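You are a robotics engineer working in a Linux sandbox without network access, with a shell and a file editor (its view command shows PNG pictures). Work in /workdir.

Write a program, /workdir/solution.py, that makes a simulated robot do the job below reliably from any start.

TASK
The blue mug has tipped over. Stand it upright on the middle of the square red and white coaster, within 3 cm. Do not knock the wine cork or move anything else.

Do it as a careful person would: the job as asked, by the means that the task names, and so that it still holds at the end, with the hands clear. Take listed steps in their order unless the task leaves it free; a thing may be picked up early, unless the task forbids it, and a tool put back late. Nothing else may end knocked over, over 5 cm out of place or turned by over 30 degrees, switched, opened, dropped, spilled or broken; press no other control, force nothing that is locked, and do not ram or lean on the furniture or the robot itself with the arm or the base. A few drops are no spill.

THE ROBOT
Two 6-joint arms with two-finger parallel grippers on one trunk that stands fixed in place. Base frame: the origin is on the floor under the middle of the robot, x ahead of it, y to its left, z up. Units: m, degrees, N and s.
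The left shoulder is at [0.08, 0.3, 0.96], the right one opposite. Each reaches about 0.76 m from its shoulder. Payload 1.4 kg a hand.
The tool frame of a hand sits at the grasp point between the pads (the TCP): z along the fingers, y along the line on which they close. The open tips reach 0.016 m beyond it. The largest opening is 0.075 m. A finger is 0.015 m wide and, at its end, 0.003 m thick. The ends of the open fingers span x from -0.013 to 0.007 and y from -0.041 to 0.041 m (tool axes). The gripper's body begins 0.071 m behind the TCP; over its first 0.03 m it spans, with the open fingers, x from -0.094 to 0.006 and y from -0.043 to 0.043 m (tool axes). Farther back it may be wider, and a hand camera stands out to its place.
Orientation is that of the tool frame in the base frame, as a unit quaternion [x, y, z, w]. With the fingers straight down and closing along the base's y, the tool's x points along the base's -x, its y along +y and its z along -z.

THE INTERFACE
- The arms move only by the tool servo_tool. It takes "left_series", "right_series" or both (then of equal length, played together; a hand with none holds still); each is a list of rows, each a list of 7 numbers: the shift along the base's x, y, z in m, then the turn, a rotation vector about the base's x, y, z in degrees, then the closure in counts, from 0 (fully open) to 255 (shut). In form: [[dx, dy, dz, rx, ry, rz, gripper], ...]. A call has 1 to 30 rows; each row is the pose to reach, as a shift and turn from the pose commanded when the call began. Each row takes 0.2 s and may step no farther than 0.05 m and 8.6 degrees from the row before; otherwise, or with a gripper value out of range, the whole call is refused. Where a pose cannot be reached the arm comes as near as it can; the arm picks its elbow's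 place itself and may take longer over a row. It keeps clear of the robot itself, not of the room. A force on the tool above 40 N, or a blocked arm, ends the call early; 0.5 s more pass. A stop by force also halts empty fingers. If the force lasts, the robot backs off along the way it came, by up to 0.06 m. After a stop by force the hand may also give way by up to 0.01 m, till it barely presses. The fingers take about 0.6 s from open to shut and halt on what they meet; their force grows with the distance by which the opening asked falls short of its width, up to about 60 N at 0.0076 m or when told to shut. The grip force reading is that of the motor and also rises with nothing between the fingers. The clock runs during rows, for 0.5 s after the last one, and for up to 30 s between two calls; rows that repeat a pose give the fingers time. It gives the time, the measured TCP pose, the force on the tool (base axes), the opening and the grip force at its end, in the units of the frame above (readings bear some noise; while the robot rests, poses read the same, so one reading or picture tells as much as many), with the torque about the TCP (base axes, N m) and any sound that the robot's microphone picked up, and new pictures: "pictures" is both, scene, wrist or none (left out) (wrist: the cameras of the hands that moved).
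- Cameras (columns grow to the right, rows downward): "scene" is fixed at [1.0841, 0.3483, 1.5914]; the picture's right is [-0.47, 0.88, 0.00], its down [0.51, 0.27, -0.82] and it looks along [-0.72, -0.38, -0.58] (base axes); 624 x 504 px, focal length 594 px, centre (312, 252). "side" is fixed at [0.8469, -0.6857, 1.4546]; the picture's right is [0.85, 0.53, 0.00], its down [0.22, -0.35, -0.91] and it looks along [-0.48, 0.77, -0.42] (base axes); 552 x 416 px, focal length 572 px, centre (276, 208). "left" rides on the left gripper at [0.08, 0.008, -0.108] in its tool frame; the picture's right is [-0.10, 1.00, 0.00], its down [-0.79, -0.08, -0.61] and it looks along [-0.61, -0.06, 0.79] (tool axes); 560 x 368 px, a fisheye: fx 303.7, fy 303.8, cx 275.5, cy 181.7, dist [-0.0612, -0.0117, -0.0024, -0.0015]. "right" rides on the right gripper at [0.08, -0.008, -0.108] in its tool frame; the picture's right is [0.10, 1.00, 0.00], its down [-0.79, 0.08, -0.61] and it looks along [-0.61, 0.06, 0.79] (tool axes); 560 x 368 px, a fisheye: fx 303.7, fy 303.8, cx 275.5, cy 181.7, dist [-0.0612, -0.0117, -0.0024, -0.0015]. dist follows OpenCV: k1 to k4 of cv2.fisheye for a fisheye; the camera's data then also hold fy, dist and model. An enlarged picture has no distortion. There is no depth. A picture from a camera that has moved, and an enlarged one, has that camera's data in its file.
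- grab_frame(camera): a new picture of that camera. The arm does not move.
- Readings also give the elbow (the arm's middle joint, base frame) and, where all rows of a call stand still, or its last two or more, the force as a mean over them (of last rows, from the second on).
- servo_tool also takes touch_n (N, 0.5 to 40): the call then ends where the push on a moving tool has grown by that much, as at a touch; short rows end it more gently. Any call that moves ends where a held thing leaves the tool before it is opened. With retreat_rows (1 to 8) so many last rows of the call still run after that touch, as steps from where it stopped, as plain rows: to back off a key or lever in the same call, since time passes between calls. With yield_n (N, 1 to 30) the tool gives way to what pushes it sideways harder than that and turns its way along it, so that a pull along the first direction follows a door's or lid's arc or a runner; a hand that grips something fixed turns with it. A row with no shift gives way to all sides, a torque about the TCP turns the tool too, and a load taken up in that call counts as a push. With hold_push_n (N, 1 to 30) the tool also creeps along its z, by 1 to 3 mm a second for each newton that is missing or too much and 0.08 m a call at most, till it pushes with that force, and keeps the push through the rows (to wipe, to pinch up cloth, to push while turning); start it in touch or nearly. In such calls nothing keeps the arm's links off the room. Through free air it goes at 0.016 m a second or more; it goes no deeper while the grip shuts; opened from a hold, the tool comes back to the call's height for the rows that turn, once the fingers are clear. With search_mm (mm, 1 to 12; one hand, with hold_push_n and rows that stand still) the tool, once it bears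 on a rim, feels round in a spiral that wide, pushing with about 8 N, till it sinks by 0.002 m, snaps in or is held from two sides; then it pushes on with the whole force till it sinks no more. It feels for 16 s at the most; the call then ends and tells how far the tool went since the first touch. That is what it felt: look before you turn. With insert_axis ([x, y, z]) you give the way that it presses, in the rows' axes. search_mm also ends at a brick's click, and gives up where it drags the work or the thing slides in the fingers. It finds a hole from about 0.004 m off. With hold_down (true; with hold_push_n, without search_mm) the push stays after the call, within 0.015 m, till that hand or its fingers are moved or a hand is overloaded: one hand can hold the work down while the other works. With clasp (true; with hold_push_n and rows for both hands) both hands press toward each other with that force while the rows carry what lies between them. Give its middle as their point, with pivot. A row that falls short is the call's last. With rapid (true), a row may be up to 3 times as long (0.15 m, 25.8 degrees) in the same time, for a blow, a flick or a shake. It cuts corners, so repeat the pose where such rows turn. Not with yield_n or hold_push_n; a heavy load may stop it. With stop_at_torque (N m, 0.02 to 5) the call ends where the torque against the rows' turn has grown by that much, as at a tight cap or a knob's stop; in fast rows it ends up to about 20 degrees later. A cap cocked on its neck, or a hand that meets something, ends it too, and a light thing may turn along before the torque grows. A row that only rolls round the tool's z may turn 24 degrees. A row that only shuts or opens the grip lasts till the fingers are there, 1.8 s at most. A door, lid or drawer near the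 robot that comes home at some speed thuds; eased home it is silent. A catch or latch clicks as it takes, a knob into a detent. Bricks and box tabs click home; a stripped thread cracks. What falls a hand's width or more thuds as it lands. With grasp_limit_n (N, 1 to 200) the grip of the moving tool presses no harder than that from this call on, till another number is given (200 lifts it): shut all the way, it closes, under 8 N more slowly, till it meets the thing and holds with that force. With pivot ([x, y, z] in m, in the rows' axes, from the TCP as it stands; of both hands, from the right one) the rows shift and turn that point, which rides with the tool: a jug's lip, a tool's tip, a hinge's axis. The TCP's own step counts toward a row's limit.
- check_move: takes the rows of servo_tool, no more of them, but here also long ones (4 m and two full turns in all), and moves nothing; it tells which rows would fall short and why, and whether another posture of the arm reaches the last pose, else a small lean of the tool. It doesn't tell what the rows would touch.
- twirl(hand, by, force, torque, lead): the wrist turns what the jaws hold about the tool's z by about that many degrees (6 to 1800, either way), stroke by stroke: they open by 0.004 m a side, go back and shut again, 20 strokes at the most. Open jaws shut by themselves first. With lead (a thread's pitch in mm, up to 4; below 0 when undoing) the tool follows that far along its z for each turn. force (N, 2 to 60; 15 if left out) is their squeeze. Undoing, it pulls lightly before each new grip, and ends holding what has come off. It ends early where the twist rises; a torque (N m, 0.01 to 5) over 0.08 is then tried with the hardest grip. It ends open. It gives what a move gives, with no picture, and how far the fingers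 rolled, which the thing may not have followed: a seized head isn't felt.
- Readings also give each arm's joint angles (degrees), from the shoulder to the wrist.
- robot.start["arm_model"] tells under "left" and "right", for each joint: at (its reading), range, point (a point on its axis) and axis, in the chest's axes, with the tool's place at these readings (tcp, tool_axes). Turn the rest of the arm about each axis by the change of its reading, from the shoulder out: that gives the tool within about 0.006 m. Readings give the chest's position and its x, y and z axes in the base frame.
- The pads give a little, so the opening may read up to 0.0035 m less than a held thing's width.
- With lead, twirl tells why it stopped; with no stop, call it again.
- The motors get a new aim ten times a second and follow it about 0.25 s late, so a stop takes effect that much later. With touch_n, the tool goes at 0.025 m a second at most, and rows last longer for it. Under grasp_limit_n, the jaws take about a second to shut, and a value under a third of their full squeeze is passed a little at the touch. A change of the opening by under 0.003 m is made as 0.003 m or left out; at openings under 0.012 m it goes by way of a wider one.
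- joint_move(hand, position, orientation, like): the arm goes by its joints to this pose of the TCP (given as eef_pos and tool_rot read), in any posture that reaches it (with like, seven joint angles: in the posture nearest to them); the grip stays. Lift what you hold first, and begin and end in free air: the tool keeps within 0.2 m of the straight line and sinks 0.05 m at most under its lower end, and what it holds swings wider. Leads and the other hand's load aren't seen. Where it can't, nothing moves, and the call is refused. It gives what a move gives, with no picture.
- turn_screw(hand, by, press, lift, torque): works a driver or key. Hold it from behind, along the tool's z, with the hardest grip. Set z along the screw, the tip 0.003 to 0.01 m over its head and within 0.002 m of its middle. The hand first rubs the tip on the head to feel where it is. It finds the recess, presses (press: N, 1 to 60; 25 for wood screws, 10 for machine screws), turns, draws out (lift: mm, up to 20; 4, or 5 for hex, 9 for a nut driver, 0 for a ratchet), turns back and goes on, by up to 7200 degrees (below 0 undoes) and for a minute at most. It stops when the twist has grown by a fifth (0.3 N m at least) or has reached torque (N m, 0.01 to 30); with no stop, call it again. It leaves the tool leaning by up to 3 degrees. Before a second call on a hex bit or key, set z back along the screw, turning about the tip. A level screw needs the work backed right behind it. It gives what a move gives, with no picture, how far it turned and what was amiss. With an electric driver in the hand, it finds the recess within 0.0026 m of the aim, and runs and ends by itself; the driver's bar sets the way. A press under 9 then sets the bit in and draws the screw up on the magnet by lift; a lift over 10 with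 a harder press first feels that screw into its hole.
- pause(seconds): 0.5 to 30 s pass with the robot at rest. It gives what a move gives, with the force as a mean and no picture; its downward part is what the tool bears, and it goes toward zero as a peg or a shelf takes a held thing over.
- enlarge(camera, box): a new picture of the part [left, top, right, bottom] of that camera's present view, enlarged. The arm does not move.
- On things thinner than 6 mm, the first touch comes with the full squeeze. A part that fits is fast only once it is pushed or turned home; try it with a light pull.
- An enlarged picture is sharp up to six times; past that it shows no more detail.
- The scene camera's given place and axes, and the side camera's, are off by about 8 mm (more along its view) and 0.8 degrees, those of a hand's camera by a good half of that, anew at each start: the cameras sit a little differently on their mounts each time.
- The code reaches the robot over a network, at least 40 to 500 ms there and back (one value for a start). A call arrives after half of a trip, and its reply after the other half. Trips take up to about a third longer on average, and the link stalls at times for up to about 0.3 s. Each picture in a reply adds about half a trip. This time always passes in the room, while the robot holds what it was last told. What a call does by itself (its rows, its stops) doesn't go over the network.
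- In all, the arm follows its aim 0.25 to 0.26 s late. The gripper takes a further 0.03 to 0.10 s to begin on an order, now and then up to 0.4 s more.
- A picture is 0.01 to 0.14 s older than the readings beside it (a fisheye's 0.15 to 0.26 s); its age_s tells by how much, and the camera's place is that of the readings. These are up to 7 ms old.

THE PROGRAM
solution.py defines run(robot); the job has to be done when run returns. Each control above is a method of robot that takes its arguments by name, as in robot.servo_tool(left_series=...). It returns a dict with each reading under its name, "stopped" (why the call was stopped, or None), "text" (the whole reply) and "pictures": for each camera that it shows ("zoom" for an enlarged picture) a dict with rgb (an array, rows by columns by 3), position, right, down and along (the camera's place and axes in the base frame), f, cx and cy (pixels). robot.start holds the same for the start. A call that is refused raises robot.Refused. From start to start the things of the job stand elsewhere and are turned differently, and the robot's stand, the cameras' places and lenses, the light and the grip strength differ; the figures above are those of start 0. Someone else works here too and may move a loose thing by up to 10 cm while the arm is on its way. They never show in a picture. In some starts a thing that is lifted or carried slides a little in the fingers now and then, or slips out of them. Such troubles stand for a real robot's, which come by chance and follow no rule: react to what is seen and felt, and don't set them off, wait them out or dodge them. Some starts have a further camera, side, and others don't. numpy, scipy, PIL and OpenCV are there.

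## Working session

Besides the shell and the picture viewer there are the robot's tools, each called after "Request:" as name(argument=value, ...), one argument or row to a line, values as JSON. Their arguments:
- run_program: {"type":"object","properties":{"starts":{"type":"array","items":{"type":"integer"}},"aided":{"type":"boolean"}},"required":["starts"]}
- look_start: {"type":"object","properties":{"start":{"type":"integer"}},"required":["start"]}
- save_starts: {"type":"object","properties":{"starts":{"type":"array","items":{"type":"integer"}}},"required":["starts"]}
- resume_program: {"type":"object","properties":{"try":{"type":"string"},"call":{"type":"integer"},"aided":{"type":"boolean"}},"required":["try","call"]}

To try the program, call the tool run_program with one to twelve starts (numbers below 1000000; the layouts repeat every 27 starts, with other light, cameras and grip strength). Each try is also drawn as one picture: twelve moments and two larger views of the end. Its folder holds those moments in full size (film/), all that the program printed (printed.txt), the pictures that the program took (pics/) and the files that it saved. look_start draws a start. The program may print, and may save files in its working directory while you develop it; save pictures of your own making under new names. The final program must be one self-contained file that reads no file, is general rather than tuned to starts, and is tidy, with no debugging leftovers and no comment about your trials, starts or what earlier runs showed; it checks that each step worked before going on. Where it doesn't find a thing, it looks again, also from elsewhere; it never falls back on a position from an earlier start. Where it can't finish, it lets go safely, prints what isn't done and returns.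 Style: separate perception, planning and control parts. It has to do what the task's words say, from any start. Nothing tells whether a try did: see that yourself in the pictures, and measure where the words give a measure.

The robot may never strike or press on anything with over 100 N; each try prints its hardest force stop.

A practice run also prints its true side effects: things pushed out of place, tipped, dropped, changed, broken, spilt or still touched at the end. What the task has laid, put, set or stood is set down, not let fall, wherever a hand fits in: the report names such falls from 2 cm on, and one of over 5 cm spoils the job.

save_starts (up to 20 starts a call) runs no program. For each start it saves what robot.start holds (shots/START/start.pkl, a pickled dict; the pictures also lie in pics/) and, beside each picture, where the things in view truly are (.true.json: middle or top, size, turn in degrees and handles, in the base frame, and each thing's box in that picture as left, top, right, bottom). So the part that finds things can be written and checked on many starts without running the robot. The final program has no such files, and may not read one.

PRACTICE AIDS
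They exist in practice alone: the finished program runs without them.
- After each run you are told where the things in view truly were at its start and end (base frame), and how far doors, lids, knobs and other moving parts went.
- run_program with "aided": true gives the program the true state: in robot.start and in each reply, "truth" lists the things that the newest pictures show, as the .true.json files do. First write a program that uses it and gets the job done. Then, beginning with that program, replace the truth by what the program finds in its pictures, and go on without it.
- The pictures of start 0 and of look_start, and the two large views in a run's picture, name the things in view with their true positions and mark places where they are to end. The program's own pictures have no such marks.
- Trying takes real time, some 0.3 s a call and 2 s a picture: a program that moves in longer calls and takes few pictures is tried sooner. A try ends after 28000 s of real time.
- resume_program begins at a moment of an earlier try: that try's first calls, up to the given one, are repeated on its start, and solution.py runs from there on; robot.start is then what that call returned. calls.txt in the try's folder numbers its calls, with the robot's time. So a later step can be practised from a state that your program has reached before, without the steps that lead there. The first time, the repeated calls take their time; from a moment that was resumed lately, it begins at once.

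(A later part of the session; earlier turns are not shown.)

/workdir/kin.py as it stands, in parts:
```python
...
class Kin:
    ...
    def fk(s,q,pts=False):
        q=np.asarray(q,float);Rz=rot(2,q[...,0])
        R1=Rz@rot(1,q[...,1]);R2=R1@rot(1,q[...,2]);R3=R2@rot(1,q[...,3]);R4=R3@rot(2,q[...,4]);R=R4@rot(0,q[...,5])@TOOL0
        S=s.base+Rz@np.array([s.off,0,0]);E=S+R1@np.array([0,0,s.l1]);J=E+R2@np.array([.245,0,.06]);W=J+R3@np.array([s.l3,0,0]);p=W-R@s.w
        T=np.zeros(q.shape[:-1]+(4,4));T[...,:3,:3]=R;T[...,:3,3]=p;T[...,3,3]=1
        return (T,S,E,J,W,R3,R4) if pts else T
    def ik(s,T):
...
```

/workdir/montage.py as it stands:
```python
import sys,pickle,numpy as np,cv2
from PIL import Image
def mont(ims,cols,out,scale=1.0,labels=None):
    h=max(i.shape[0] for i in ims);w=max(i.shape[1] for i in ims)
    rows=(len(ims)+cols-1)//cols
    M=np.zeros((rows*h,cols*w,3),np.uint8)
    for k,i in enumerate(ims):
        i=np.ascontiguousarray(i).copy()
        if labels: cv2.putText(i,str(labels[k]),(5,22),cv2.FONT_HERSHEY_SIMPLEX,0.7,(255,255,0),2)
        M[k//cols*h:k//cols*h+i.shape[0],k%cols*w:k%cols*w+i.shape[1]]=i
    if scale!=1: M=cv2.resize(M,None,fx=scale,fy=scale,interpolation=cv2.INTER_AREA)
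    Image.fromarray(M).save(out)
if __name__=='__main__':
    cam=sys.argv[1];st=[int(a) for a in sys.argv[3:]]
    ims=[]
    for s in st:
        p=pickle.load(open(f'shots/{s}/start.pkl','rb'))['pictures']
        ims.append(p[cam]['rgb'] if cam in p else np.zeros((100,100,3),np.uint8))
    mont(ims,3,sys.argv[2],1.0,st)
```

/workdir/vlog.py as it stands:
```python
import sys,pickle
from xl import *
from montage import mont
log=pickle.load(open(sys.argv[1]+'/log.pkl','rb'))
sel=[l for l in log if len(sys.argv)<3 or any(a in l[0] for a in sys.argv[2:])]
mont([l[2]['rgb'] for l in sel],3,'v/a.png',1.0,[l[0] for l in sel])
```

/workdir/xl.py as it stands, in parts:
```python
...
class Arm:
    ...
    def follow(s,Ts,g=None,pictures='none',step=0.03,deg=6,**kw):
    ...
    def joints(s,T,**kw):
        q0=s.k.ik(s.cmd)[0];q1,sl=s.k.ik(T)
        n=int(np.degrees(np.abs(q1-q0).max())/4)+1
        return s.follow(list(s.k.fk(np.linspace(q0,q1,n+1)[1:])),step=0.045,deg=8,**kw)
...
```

Request:
run_program(
  starts=[3],
  aided=true,
)

```text
start 3: the program ran to its end; ended at 49 s after 51 calls; force stops 0; side effects: coaster was pushed out of place; picture: runs/005_start3/film.png
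truly, at the start (base frame, m): mug middle [0.618, -0.093, 0.931], turned -8.0 degrees; coaster middle [0.462, 0.35, 0.901], turned 137.0 degrees; wine cork middle [0.63, 0.513, 0.919], turned -48.0 degrees; lemon middle [0.562, -0.31, 0.95], turned -112.0 degrees; wooden board middle [0.57, -0.37, 0.911], turned -90.0 degrees; lime middle [0.577, -0.45, 0.945], turned -62.0 degrees; serving drawer middle [0.626, -0.185, 0.761], slid to 0.0 (shut 0.0, open 0.4); bar drawer middle [0.626, 0.5, 0.762], slid to 0.0 (shut 0.0, open 0.4); wooden spoon middle [0.702, 0.35, 0.908], turned 92.0 degrees
truly, at the end (base frame, m): mug middle [0.493, 0.338, 0.947], turned 30.0 degrees; coaster middle [0.448, 0.408, 0.901], turned 126.0 degrees; wine cork middle [0.63, 0.513, 0.919], turned -48.0 degrees; lemon middle [0.562, -0.31, 0.95], turned -112.0 degrees; wooden board middle [0.57, -0.37, 0.911], turned -90.0 degrees; wooden spoon middle [0.702, 0.35, 0.908], turned 92.0 degrees; lime middle [0.577, -0.45, 0.945], turned -62.0 degrees; serving drawer middle [0.626, -0.185, 0.761], slid to 0.0 (shut 0.0, open 0.4); bar drawer middle [0.626, 0.5, 0.762], slid to 0.0 (shut 0.0, open 0.4); red wine bottle middle [0.754, 0.07, 1.049], turned -102.0 degrees; orange slice middle [0.814, 0.367, 0.909], turned 75.0 degrees; apple wedge middle [0.85, 0.31, 0.911], turned 0.0 degrees; garnish dish middle [0.85, 0.35, 0.916], turned -90.0 degrees; orange slice middle [0.884, 0.371, 0.91], turned -70.0 degrees
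truly, parts that move: serving drawer slides from 0 (shut) to 400 (open) mm: 0 at the start, 0 to 0 on the way, 0 at the end; bar drawer slides from 0 (shut) to 400 (open) mm: 0 at the start, 0 to 0 on the way, 0 at the end; corkscrew worm turns from 0 (shut) to 90 (open) degrees: -0 at the start, -0 to -0 on the way, -0 at the end; corkscrew lever turns from 0 (shut) to 130 (open) degrees: 0 at the start, 0 to 0 on the way, 0 at the end
err [ 2.3998 -9.0204 13.0954] rot [-1.7 -1.3 -0.9] q [0.1, -0.9, 0.0, 109.8, 25.3, 93.6, 6.3] F [1.5, -1.5, 7.3] M [0.07, 0.45, 0.14] open 0.0055 59.7
     {'name': 'mug', 'centre': [0.486, 0.342, 0.952], 'size': [0.116, 0.078, 0.095], 'yaw': 33.0, 'tilt': 10, 'foot_top_z': [0.898, 1.006], 'handles': [[0.53, 0.373, 0.961]]}
down t 39.5 p [0.4716 0.3053 1.0014] err [ 5.0998 -8.9204 19.4954] rot [-1.6 -2.8 -0.9] q [0.0, -1.3, 0.0, 111.3, 22.7, 93.6, 6.3] F [0.3, -2.8, 7.7] M [0.05, 0.55, 0.17] open 0.0057 60.3
     {'name': 'mug', 'centre': [0.487, 0.342, 0.952], 'size': [0.116, 0.078, 0.095], 'yaw': 34.0, 'tilt': 9, 'foot_top_z': [0.899, 1.005], 'handles': [[0.531, 0.374, 0.959]]}
down t 40.7 p [0.4742 0.3049 1.    ] err [ 7.6998 -9.3204 26.0954] rot [-1.6 -3.9 -1. ] q [0.1, -1.5, 0.0, 112.5, 20.5, 93.6, 6.3] F [-1.6, -2.7, 9.2] M [0.1, 0.57, 0.14] open 0.006 60.1
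     {'name': 'mug', 'centre': [0.489, 0.343, 0.951], 'size': [0.116, 0.078, 0.095], 'yaw': 35.0, 'tilt': 8, 'foot_top_z': [0.897, 1.004], 'handles': [[0.532, 0.374, 0.958]]}
down t 41.8 p [0.4784 0.3057 0.9982] err [11.8998 -8.5204 32.2954] rot [-1.5 -5.4 -0.8] q [0.1, -1.5, 0.0, 113.7, 17.8, 93.8, 6.2] F [-1.8, -3.1, 10.1] M [0.18, 0.64, 0.22] open 0.006 59.9
     {'name': 'mug', 'centre': [0.492, 0.344, 0.951], 'size': [0.116, 0.078, 0.095], 'yaw': 35.0, 'tilt': 7, 'foot_top_z': [0.898, 1.003], 'handles': [[0.536, 0.376, 0.957]]}
down t 42.8 p [0.4784 0.3058 0.9982] err [11.8998 -8.4204 32.2954] rot [-1.4 -5.3 -0.8] q [0.1, -1.5, 0.0, 113.7, 17.8, 93.8, 6.2] F [-1.7, -1.8, 10.7] M [0.14, 0.57, 0.2] open 0.006 60.2
     {'name': 'mug', 'centre': [0.493, 0.345, 0.951], 'size': [0.116, 0.078, 0.095], 'yaw': 35.0, 'tilt': 7, 'foot_top_z': [0.898, 1.003], 'handles': [[0.536, 0.376, 0.957]]}
open t 45.6 p [0.4763 0.3082 0.9835] err [ 9.7998 -6.0204 17.5954] rot [-0.8 -3.9 -0.6] q [0.0, -0.5, 0.0, 115.4, 16.6, 94.4, 5.9] F [-1.5, -1.9, 3.3] M [0.02, 0.22, 0.04] open 0.037 0.1
     {'name': 'mug', 'centre': [0.494, 0.339, 0.948], 'size': [0.116, 0.078, 0.095], 'yaw': 33.0, 'tilt': 0, 'foot_top_z': [0.9, 0.995], 'handles': [[0.539, 0.369, 0.956]]}
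up t 49.1 p [0.4664 0.3124 1.0423] err [-0.1002 -1.8204 -3.6046] rot [-0.4 -0.  -0. ] q [-0.4, -0.5, 0.0, 99.7, 36.2, 94.8, 5.7] F [-0.8, -1.2, -2.7] M [-0.07, -0.06, -0.02] open 0.037 0.2
     {'name': 'mug', 'centre': [0.493, 0.338, 0.947], 'size': [0.116, 0.078, 0.095], 'yaw': 30.0, 'tilt': 0, 'foot_top_z': [0.9, 0.995], 'handles': [[0.539, 0.365, 0.955]]}
```

```bash
cd /workdir; cat runs/005_start3/printed.txt | cut -c1-260 | head -42; python3 vlog.py runs/005_start3 above pre in soft hard; cp v/a.png v/b.png;  python3 vlog.py runs/005_start3 lift half over open
```

```text
chord 0.03429870559535512
above t 9.7 p [0.6167 0.0084 1.0769] err [-0.2226  3.8405  2.4556] rot [0.3 0.  0.4] q [15.1, 41.5, 0.0, 80.6, -31.8, 52.4, 89.6] F [-4.1, 1.4, -0.3] M [0.04, 0.06, 0.01] open 0.049 0.1
     {'name': 'mug', 'centre': [0.618, -0.093, 0.931], 'size': [0.116, 0.078, 0.095], 'yaw': -8.0, 'tilt': 89, 'foot_top_z': [0.869, 0.992], 'handles': [[0.667, -0.092, 0.907]]}
pre t 13.8 p [0.6176 0.0058 0.9745] err [2.8547 2.5809 8.1111] rot [ 0.  -0.8  0.3] q [15.3, 52.8, 0.0, 86.2, -49.1, 52.4, 90.1] F [0.8, -0.3, 1.2] M [0.08, 0.04, 0.01] open 0.049 0.1
     {'name': 'mug', 'centre': [0.618, -0.093, 0.931], 'size': [0.116, 0.078, 0.095], 'yaw': -8.0, 'tilt': 89, 'foot_top_z': [0.869, 0.992], 'handles': [[0.667, -0.092, 0.907]]}
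in t 17.1 p [ 0.6054 -0.0544  0.9728] err [-0.9949  1.797   6.4111] rot [-0.1 -0.9 -0.3] q [22.0, 54.9, 0.0, 82.6, -47.9, 58.5, 90.2] F [-4.9, 2.7, 1.7] M [0.01, -0.07, -0.05] open 0.049 0.1
     {'name': 'mug', 'centre': [0.618, -0.093, 0.931], 'size': [0.116, 0.078, 0.095], 'yaw': -8.0, 'tilt': 89, 'foot_top_z': [0.869, 0.992], 'handles': [[0.667, -0.092, 0.907]]}
soft t 22.5 p [ 0.6071 -0.0545  0.9752] err [0.7051 1.697  8.8111] rot [-0.5 -1.3  0.2] q [22.0, 55.1, 0.0, 82.3, -48.3, 59.0, 90.4] F [-2.3, 1.3, 0.9] M [0.09, -0.01, -0.04] open 0.0067 17.5
     {'name': 'mug', 'centre': [0.619, -0.093, 0.931], 'size': [0.116, 0.078, 0.095], 'yaw': -8.0, 'tilt': 89, 'foot_top_z': [0.869, 0.992], 'handles': [[0.667, -0.092, 0.907]]}
hard t 24.9 p [ 0.6071 -0.0546  0.9752] err [0.7051 1.597  8.8111] rot [-0.5 -1.3  0.2] q [22.1, 55.1, 0.0, 82.3, -48.3, 59.0, 90.4] F [-1.8, 1.0, 0.9] M [0.07, -0.02, -0.01] open 0.0067 16.9
     {'name': 'mug', 'centre': [0.619, -0.093, 0.931], 'size': [0.116, 0.078, 0.095], 'yaw': -8.0, 'tilt': 89, 'foot_top_z': [0.869, 0.992], 'handles': [[0.667, -0.092, 0.907]]}
lift t 27.4 p [ 0.6073 -0.0541  0.9787] err [  0.9051   2.097  -17.6889] rot [1.  0.8 0.3] q [22.0, 53.2, 0.0, 82.2, -43.5, 59.1, 89.6] F [1.7, -0.9, -3.3] M [-0.05, -0.2, -0.02] open 0.0067 17.6
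     {'name': 'mug', 'centre': [0.617, -0.092, 0.932], 'size': [0.116, 0.078, 0.095], 'yaw': -7.0, 'tilt': 89, 'foot_top_z': [0.869, 0.995], 'handles': [[0.665, -0.09, 0.907]]}
[[-21.  47.  -5. -38. -32. -86.]
 [-17.  35.   2. -22. -32. -73.]
 [-14.  25.   3.  -6. -30. -60.]
 [-11.  19.   3.   9. -27. -48.]
 [ -8.  14.   3.  21. -21. -38.]
 [ -6.  10.   4.  29. -15. -28.]
 [ -3.   6.   6.  32.  -8. -19.]
 [ -1.   2.  11.  32.  -0. -10.]]
half t 31.6 p [0.5301 0.1298 1.0111] err [ -4.4337   0.4644 -22.3251] rot [1.  3.5 0.2] q [9.5, 16.9, 0.0, 95.4, 17.5, 67.7, 41.6] F [3.0, -0.8, -2.9] M [-0.06, -0.02, -0.02] open 0.0055 60.0
     {'name': 'mug', 'centre': [0.542, 0.125, 0.948], 'size': [0.116, 0.078, 0.095], 'yaw': 22.0, 'tilt': 50, 'foot_top_z': [0.868, 1.027], 'handles': [[0.587, 0.149, 0.931]]}
over t 35.8 p [0.4676 0.3054 1.0044] err [ 1.0998 -8.8204 -1.5046] rot [-1.7  0.2 -0.8] q [0.0, -0.2, 0.0, 107.8, 28.0, 93.6, 6.3] F [3.5, -2.4, 1.7] M [-0.05, 0.18, 0.05] open 0.0055 59.5
     {'name': 'mug', 'centre': [0.485, 0.342, 0.953], 'size': [0.116, 0.078, 0.095], 'yaw': 33.0, 'tilt': 10, 'foot_top_z': [0.898, 1.007], 'handles': [[0.529, 0.372, 0.961]]}
down t 37.2 p [0.4669 0.3056 1.0042] err [ 0.3998 -8.6204  6.2954] rot [-1.7 -0.4 -0.8] q [0.0, -0.7, 0.0, 108.8, 27.0, 93.6, 6.3] F [1.8, -1.9, 6.1] M [0.04, 0.41, 0.05] open 0.0055 59.8
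     {'name': 'mug', 'centre': [0.485, 0.342, 0.953], 'size': [0.116, 0.078, 0.095], 'yaw': 33.0, 'tilt': 10, 'foot_top_z': [0.898, 1.008], 'handles': [[0.529, 0.372, 0.962]]}
down t 38.4 p [0.4689 0.3052 1.003 ] err [ 2.3998 -9.0204 13.0954] rot [-1.7 -1.3 -0.9] q [0.1, -0.9, 0.0, 109.8, 25.3, 93.6, 6.3] F [1.5, -1.5, 7.3] M [0.07, 0.45, 0.14] open 0.0055 59.7
     {'name': 'mug', 'centre': [0.486, 0.342, 0.952], 'size': [0.116, 0.078, 0.095], 'yaw': 33.0, 'tilt': 10, 'foot_top_z': [0.898, 1.006], 'handles': [[0.53, 0.373, 0.961]]}
down t 39.5 p [0.4716 0.3053 1.0014] err [ 5.0998 -8.9204 19.4954] rot [-1.6 -2.8 -0.9] q [0.0, -1.3, 0.0, 111.3, 22.7, 93.6, 6.3] F [0.3, -2.8, 7.7] M [0.05, 0.55, 0.17] open 0.0057 60.3
     {'name': 'mug', 'centre': [0.487, 0.342, 0.952], 'size': [0.116, 0.078, 0.095], 'yaw': 34.0, 'tilt': 9, 'foot_top_z': [0.899, 1.005], 'handles': [[0.531, 0.374, 0.959]]}
down t 40.7 p [0.4742 0.3049 1.    ] err [ 7.6998 -9.3204 26.0954] rot [-1.6 -3.9 -1. ] q [0.1, -1.5, 0.0, 112.5, 20.5, 93.6, 6.3] F [-1.6, -2.7, 9.2] M [0.1, 0.57, 0.14] open 0.006 60.1
     {'name': 'mug', 'centre': [0.489, 0.343, 0.951], 'size': [0.116, 0.078, 0.095], 'yaw': 35.0, 'tilt': 8, 'foot_top_z': [0.897, 1.004], 'handles': [[0.532, 0.374, 0.958]]}
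down t 41.8 p [0.4784 0.3057 0.9982] err [11.8998 -8.5204 32.2954] rot [-1.5 -5.4 -0.8] q [0.1, -1.5, 0.0, 113.7, 17.8, 93.8, 6.2] F [-1.8, -3.1, 10.1] M [0.18, 0.64, 0.22] open 0.006 59.9
     {'name': 'mug', 'centre': [0.492, 0.344, 0.951], 'size': [0.116, 0.078, 0.095], 'yaw': 35.0, 'tilt': 7, 'foot_top_z': [0.898, 1.003], 'handles': [[0.536, 0.376, 0.957]]}
down t 42.8 p [0.4784 0.3058 0.9982] err [11.8998 -8.4204 32.2954] rot [-1.4 -5.3 -0.8] q [0.1, -1.5, 0.0, 113.7, 17.8, 93.8, 6.2] F [-1.7, -1.8, 10.7] M [0.14, 0.57, 0.2] open 0.006 60.2
     {'name': 'mug', 'centre': [0.493, 0.345, 0.951], 'size': [0.116, 0.078, 0.095], 'yaw': 35.0, 'tilt': 7, 'foot_top_z': [0.898, 1.003], 'handles': [[0.536, 0.376, 0.957]]}
open t 45.6 p [0.4763 0.3082 0.9835] err [ 9.7998 -6.0204 17.5954] rot [-0.8 -3.9 -0.6] q [0.0, -0.5, 0.0, 115.4, 16.6, 94.4, 5.9] F [-1.5, -1.9, 3.3] M [0.02, 0.22, 0.04] open 0.037 0.1
     {'name': 'mug', 'centre': [0.494, 0.339, 0.948], 'size': [0.116, 0.078, 0.095], 'yaw': 33.0, 'tilt': 0, 'foot_top_z': [0.9, 0.995], 'handles': [[0.539, 0.369, 0.956]]}
up t 49.1 p [0.4664 0.3124 1.0423] err [-0.1002 -1.8204 -3.6046] rot [-0.4 -0.  -0. ] q [-0.4, -0.5, 0.0, 99.7, 36.2, 94.8, 5.7] F [-0.8, -1.2, -2.7] M [-0.07, -0.06, -0.02] open 0.037 0.2
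     {'name': 'mug', 'centre': [0.493, 0.338, 0.947], 'size': [0.116, 0.078, 0.095], 'yaw': 30.0, 'tilt': 0, 'foot_top_z': [0.9, 0.995], 'handles': [[0.539, 0.365, 0.955]]}
```

View /workdir/v/b.png

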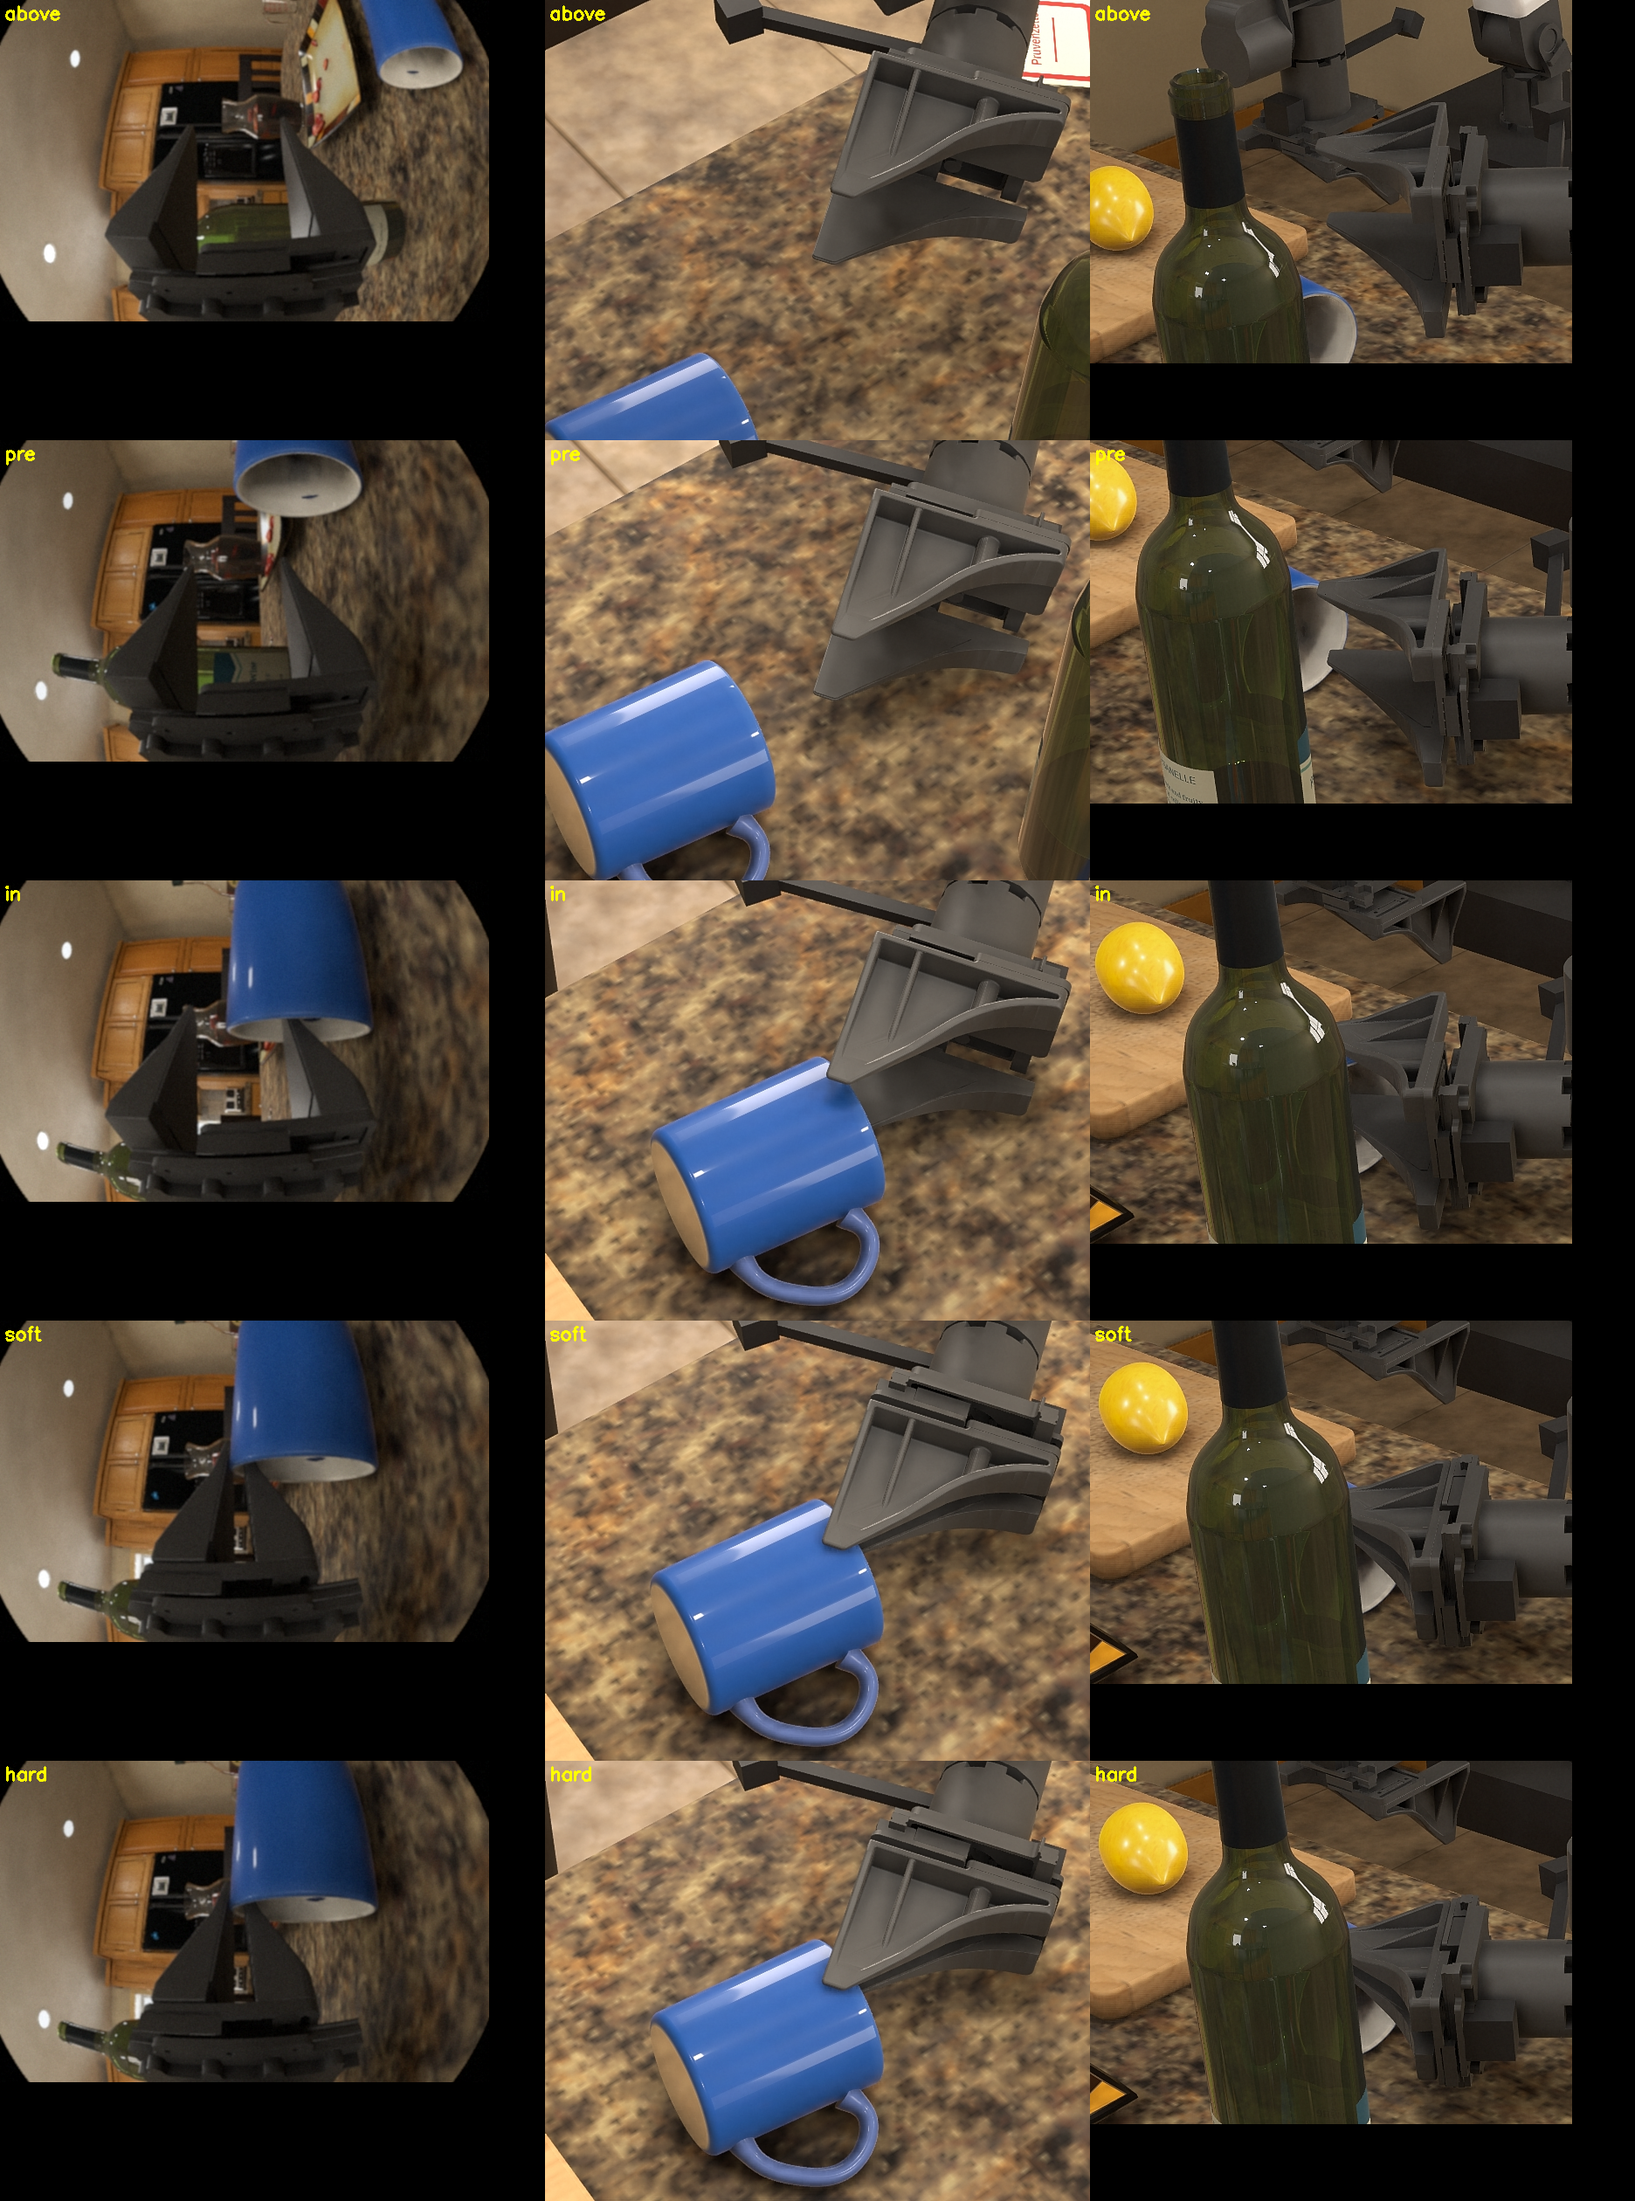

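View /workdir/v/a.png

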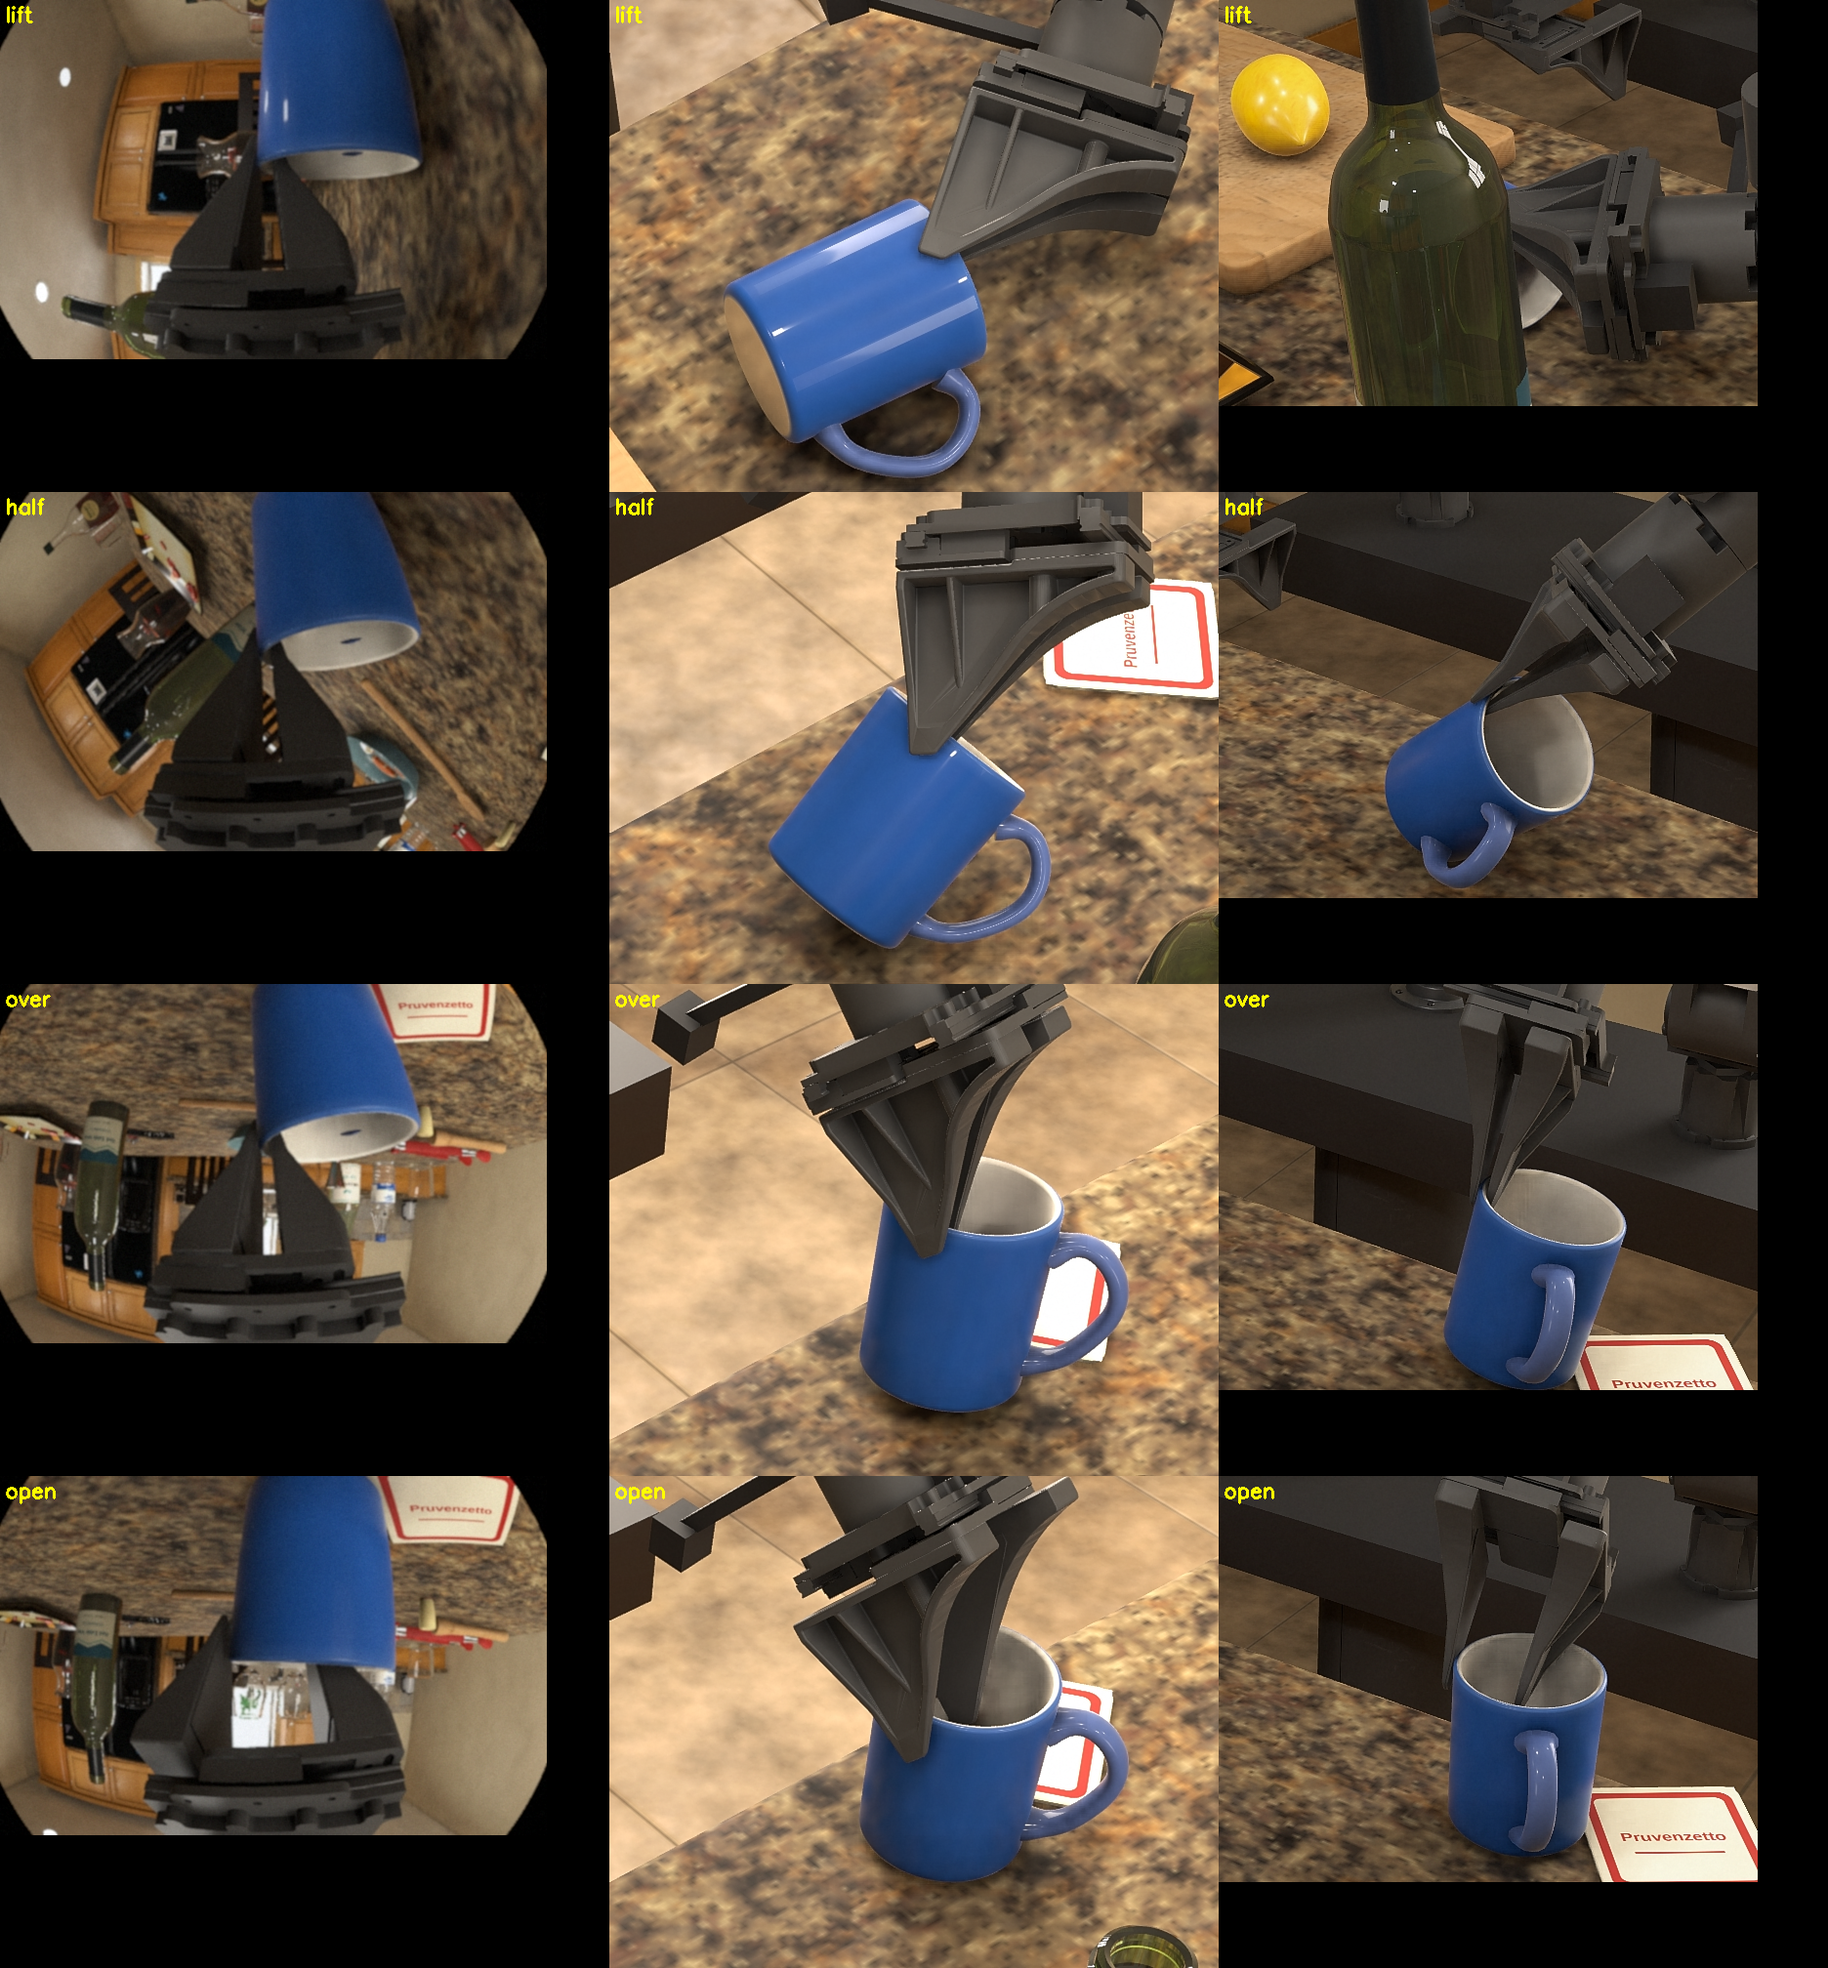

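```bash
cd /workdir; cat > solution.py <<'E'
import sys; sys.path.insert(0,'/workdir')
from xl import *
def run(robot):
    a=Arm(robot,'left');log=[];rng=np.random.default_rng(0)
    T=a.T.copy();T[2,3]+=0.16;a.follow([T])
    print(robot.joint_move.__doc__)
    for q0 in ([-5,10,5,25,0,0],[-5,30,-10,-25,-30,-80]):
        q0=np.radians(q0);a.joints(a.k.fk(q0))
        for i in range(14):
            q=q0+np.radians(rng.uniform(-1,1,6)*[6,5,5,8,8,8]) if i%2==0 else a.k.ik(a.cmd)[0]+np.radians(rng.uniform(-1.5,1.5,6))
            qb=a.q;cb=a.k.ik(a.cmd)[0]
            a.joints(a.k.fk(q));qa=a.k.ik(a.T)[0]
            a.follow([a.cmd]*2)
            log.append((cb,qb,q,qa,a.k.ik(a.T)[0],a.r['left_contact_force']))
    pickle.dump(log,open('log.pkl','wb'))
E
```

```text
(no output)
```

Request:
run_program(
  starts=[101,102,103,104],
  aided=true,
)

```text
start 101: the program ran to its end; ended at 82 s after 60 calls; force stops 0; side effects: none; picture: runs/006_start101/film.png
truly, at the start (base frame, m): mug middle [0.618, -0.143, 0.931], turned -8.0 degrees; coaster middle [0.564, 0.029, 0.901], turned -32.0 degrees; wine cork middle [0.643, 0.169, 0.919], turned 152.0 degrees; lemon middle [0.562, -0.36, 0.95], turned -112.0 degrees; wooden board middle [0.57, -0.42, 0.911], turned -90.0 degrees; lime middle [0.577, -0.5, 0.945], turned -62.0 degrees; serving drawer middle [0.626, -0.236, 0.761], slid to 0.0 (shut 0.0, open 0.4); bar drawer middle [0.626, 0.45, 0.762], slid to 0.0 (shut 0.0, open 0.4); wooden spoon middle [0.702, 0.3, 0.908], turned 92.0 degrees
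truly, at the end (base frame, m): mug middle [0.618, -0.143, 0.931], turned -8.0 degrees; coaster middle [0.564, 0.029, 0.901], turned -32.0 degrees; wine cork middle [0.643, 0.169, 0.919], turned 152.0 degrees; red wine bottle middle [0.754, 0.02, 1.049], turned -102.0 degrees; lemon middle [0.562, -0.36, 0.95], turned -112.0 degrees; wooden board middle [0.57, -0.42, 0.911], turned -90.0 degrees; wooden spoon middle [0.702, 0.3, 0.908], turned 92.0 degrees; lime middle [0.577, -0.5, 0.945], turned -62.0 degrees; serving drawer middle [0.626, -0.236, 0.761], slid to 0.0 (shut 0.0, open 0.4); apple wedge middle [0.85, 0.26, 0.911], turned 0.0 degrees; orange slice middle [0.814, 0.317, 0.909], turned 75.0 degrees; garnish dish middle [0.85, 0.3, 0.916], turned -90.0 degrees; orange slice middle [0.884, 0.321, 0.91], turned -70.0 degrees; corkscrew worm middle [0.919, 0.064, 0.907], turned to -0.0 degrees (shut 0.0, open 90.0); corkscrew middle [0.927, 0.044, 0.907], turned -96.0 degrees; corkscrew lever middle [0.941, 0.067, 0.91], turned to 0.0 degrees (shut 0.0, open 130.0)
truly, parts that move: serving drawer slides from 0 (shut) to 400 (open) mm: 0 at the start, 0 to 0 on the way, 0 at the end; bar drawer slides from 0 (shut) to 400 (open) mm: 0 at the start, 0 to 0 on the way, 0 at the end; corkscrew worm turns from 0 (shut) to 90 (open) degrees: -0 at the start, -0 to -0 on the way, -0 at the end; corkscrew lever turns from 0 (shut) to 130 (open) degrees: 0 at the start, 0 to 0 on the way, 0 at the end
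None

start 102: the program ran to its end; ended at 79 s after 60 calls; force stops 0; side effects: none; picture: runs/006_start102/film.png
truly, at the start (base frame, m): mug middle [0.618, -0.143, 0.931], turned -8.0 degrees; coaster middle [0.5, 0.09, 0.901], turned 35.0 degrees; wine cork middle [0.474, 0.259, 0.919], turned -36.0 degrees; lemon middle [0.562, -0.36, 0.95], turned -112.0 degrees; wooden board middle [0.57, -0.42, 0.911], turned -90.0 degrees; lime middle [0.577, -0.5, 0.945], turned -62.0 degrees; serving drawer middle [0.626, -0.236, 0.761], slid to 0.0 (shut 0.0, open 0.4); bar drawer middle [0.626, 0.45, 0.762], slid to 0.0 (shut 0.0, open 0.4); wooden spoon middle [0.702, 0.3, 0.908], turned 92.0 degrees
truly, at the end (base frame, m): mug middle [0.618, -0.143, 0.931], turned -8.0 degrees; coaster middle [0.5, 0.09, 0.901], turned 35.0 degrees; wine cork middle [0.474, 0.259, 0.919], turned -36.0 degrees; red wine bottle middle [0.754, 0.02, 1.049], turned -102.0 degrees; lemon middle [0.562, -0.36, 0.95], turned -112.0 degrees; wooden board middle [0.57, -0.42, 0.911], turned -90.0 degrees; wooden spoon middle [0.702, 0.3, 0.908], turned 92.0 degrees; lime middle [0.577, -0.5, 0.945], turned -62.0 degrees; apple wedge middle [0.85, 0.26, 0.911], turned 0.0 degrees; serving drawer middle [0.626, -0.236, 0.761], slid to 0.0 (shut 0.0, open 0.4); garnish dish middle [0.85, 0.3, 0.916], turned -90.0 degrees; corkscrew worm middle [0.919, 0.064, 0.907], turned to -0.0 degrees (shut 0.0, open 90.0); corkscrew middle [0.927, 0.044, 0.907], turned -96.0 degrees; wine glass middle [1.035, 0.275, 1.002], turned -90.0 degrees
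truly, parts that move: serving drawer slides from 0 (shut) to 400 (open) mm: 0 at the start, 0 to 0 on the way, 0 at the end; bar drawer slides from 0 (shut) to 400 (open) mm: 0 at the start, 0 to 0 on the way, 0 at the end; corkscrew worm turns from 0 (shut) to 90 (open) degrees: -0 at the start, -0 to -0 on the way, -0 at the end
None

start 103: the program ran to its end; ended at 71 s after 60 calls; force stops 0; side effects: none; picture: runs/006_start103/film.png
truly, at the start (base frame, m): mug middle [0.618, -0.043, 0.931], turned -8.0 degrees; coaster middle [0.45, 0.139, 0.901], turned 5.0 degrees; wine cork middle [0.559, 0.268, 0.919], turned -143.0 degrees; lemon middle [0.562, -0.26, 0.95], turned -112.0 degrees; wooden board middle [0.57, -0.32, 0.911], turned -90.0 degrees; lime middle [0.577, -0.4, 0.945], turned -62.0 degrees; serving drawer middle [0.626, -0.135, 0.761], slid to 0.0 (shut 0.0, open 0.4); wooden spoon middle [0.702, 0.4, 0.908], turned 92.0 degrees; bar drawer middle [0.626, 0.55, 0.762], slid to 0.0 (shut 0.0, open 0.4)
truly, at the end (base frame, m): mug middle [0.618, -0.043, 0.931], turned -8.0 degrees; coaster middle [0.45, 0.139, 0.901], turned 5.0 degrees; wine cork middle [0.559, 0.268, 0.919], turned -143.0 degrees; red wine bottle middle [0.754, 0.12, 1.049], turned -102.0 degrees; lemon middle [0.562, -0.26, 0.95], turned -112.0 degrees; wooden board middle [0.57, -0.32, 0.911], turned -90.0 degrees; lime middle [0.577, -0.4, 0.945], turned -62.0 degrees; wooden spoon middle [0.702, 0.4, 0.908], turned 92.0 degrees; serving drawer middle [0.626, -0.135, 0.761], slid to 0.0 (shut 0.0, open 0.4); apple wedge middle [0.85, 0.36, 0.911], turned 0.0 degrees; corkscrew worm middle [0.919, 0.164, 0.907], turned to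 -0.0 degrees (shut 0.0, open 90.0); corkscrew middle [0.927, 0.144, 0.907], turned -96.0 degrees; orange slice middle [0.814, 0.417, 0.909], turned 75.0 degrees; corkscrew lever middle [0.941, 0.167, 0.91], turned to 0.0 degrees (shut 0.0, open 130.0); garnish dish middle [0.85, 0.4, 0.916], turned -90.0 degrees; orange slice middle [0.884, 0.421, 0.91], turned -70.0 degrees
truly, parts that move: serving drawer slides from 0 (shut) to 400 (open) mm: 0 at the start, 0 to 0 on the way, 0 at the end; bar drawer slides from 0 (shut) to 400 (open) mm: 0 at the start, 0 to 0 on the way, 0 at the end; corkscrew worm turns from 0 (shut) to 90 (open) degrees: -0 at the start, -0 to -0 on the way, -0 at the end; corkscrew lever turns from 0 (shut) to 130 (open) degrees: 0 at the start, 0 to 0 on the way, 0 at the end
None

start 104: the program ran to its end; ended at 72 s after 60 calls; force stops 0; side effects: none; picture: runs/006_start104/film.png
truly, at the start (base frame, m): mug middle [0.668, -0.093, 0.931], turned -8.0 degrees; coaster middle [0.538, 0.097, 0.901], turned 101.0 degrees; wine cork middle [0.679, 0.151, 0.919], turned -28.0 degrees; lemon middle [0.612, -0.31, 0.95], turned -112.0 degrees; wooden board middle [0.62, -0.37, 0.911], turned -90.0 degrees; lime middle [0.627, -0.45, 0.945], turned -62.0 degrees; serving drawer middle [0.676, -0.186, 0.761], slid to 0.0 (shut 0.0, open 0.4); wooden spoon middle [0.752, 0.35, 0.908], turned 92.0 degrees; bar drawer middle [0.676, 0.5, 0.762], slid to 0.0 (shut 0.0, open 0.4)
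truly, at the end (base frame, m): mug middle [0.668, -0.093, 0.931], turned -8.0 degrees; coaster middle [0.538, 0.097, 0.901], turned 101.0 degrees; wine cork middle [0.679, 0.151, 0.919], turned -28.0 degrees; lemon middle [0.612, -0.31, 0.95], turned -112.0 degrees; wooden board middle [0.62, -0.37, 0.911], turned -90.0 degrees; red wine bottle middle [0.804, 0.07, 1.049], turned -102.0 degrees; lime middle [0.627, -0.45, 0.945], turned -62.0 degrees; serving drawer middle [0.676, -0.186, 0.761], slid to 0.0 (shut 0.0, open 0.4); wooden spoon middle [0.752, 0.35, 0.908], turned 92.0 degrees; orange slice middle [0.864, 0.367, 0.909], turned 75.0 degrees; garnish dish middle [0.9, 0.35, 0.916], turned -90.0 degrees; corkscrew worm middle [0.969, 0.114, 0.907], turned to -0.0 degrees (shut 0.0, open 90.0); corkscrew middle [0.977, 0.094, 0.907], turned -96.0 degrees; orange slice middle [0.934, 0.371, 0.91], turned -70.0 degrees; corkscrew lever middle [0.991, 0.117, 0.91], turned to 0.0 degrees (shut 0.0, open 130.0)
truly, parts that move: serving drawer slides from 0 (shut) to 400 (open) mm: 0 at the start, 0 to 0 on the way, 0 at the end; bar drawer slides from 0 (shut) to 400 (open) mm: 0 at the start, 0 to 0 on the way, 0 at the end; corkscrew worm turns from 0 (shut) to 90 (open) degrees: -0 at the start, -0 to -0 on the way, -0 at the end; corkscrew lever turns from 0 (shut) to 130 (open) degrees: 0 at the start, 0 to 0 on the way, 0 at the end
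None
```

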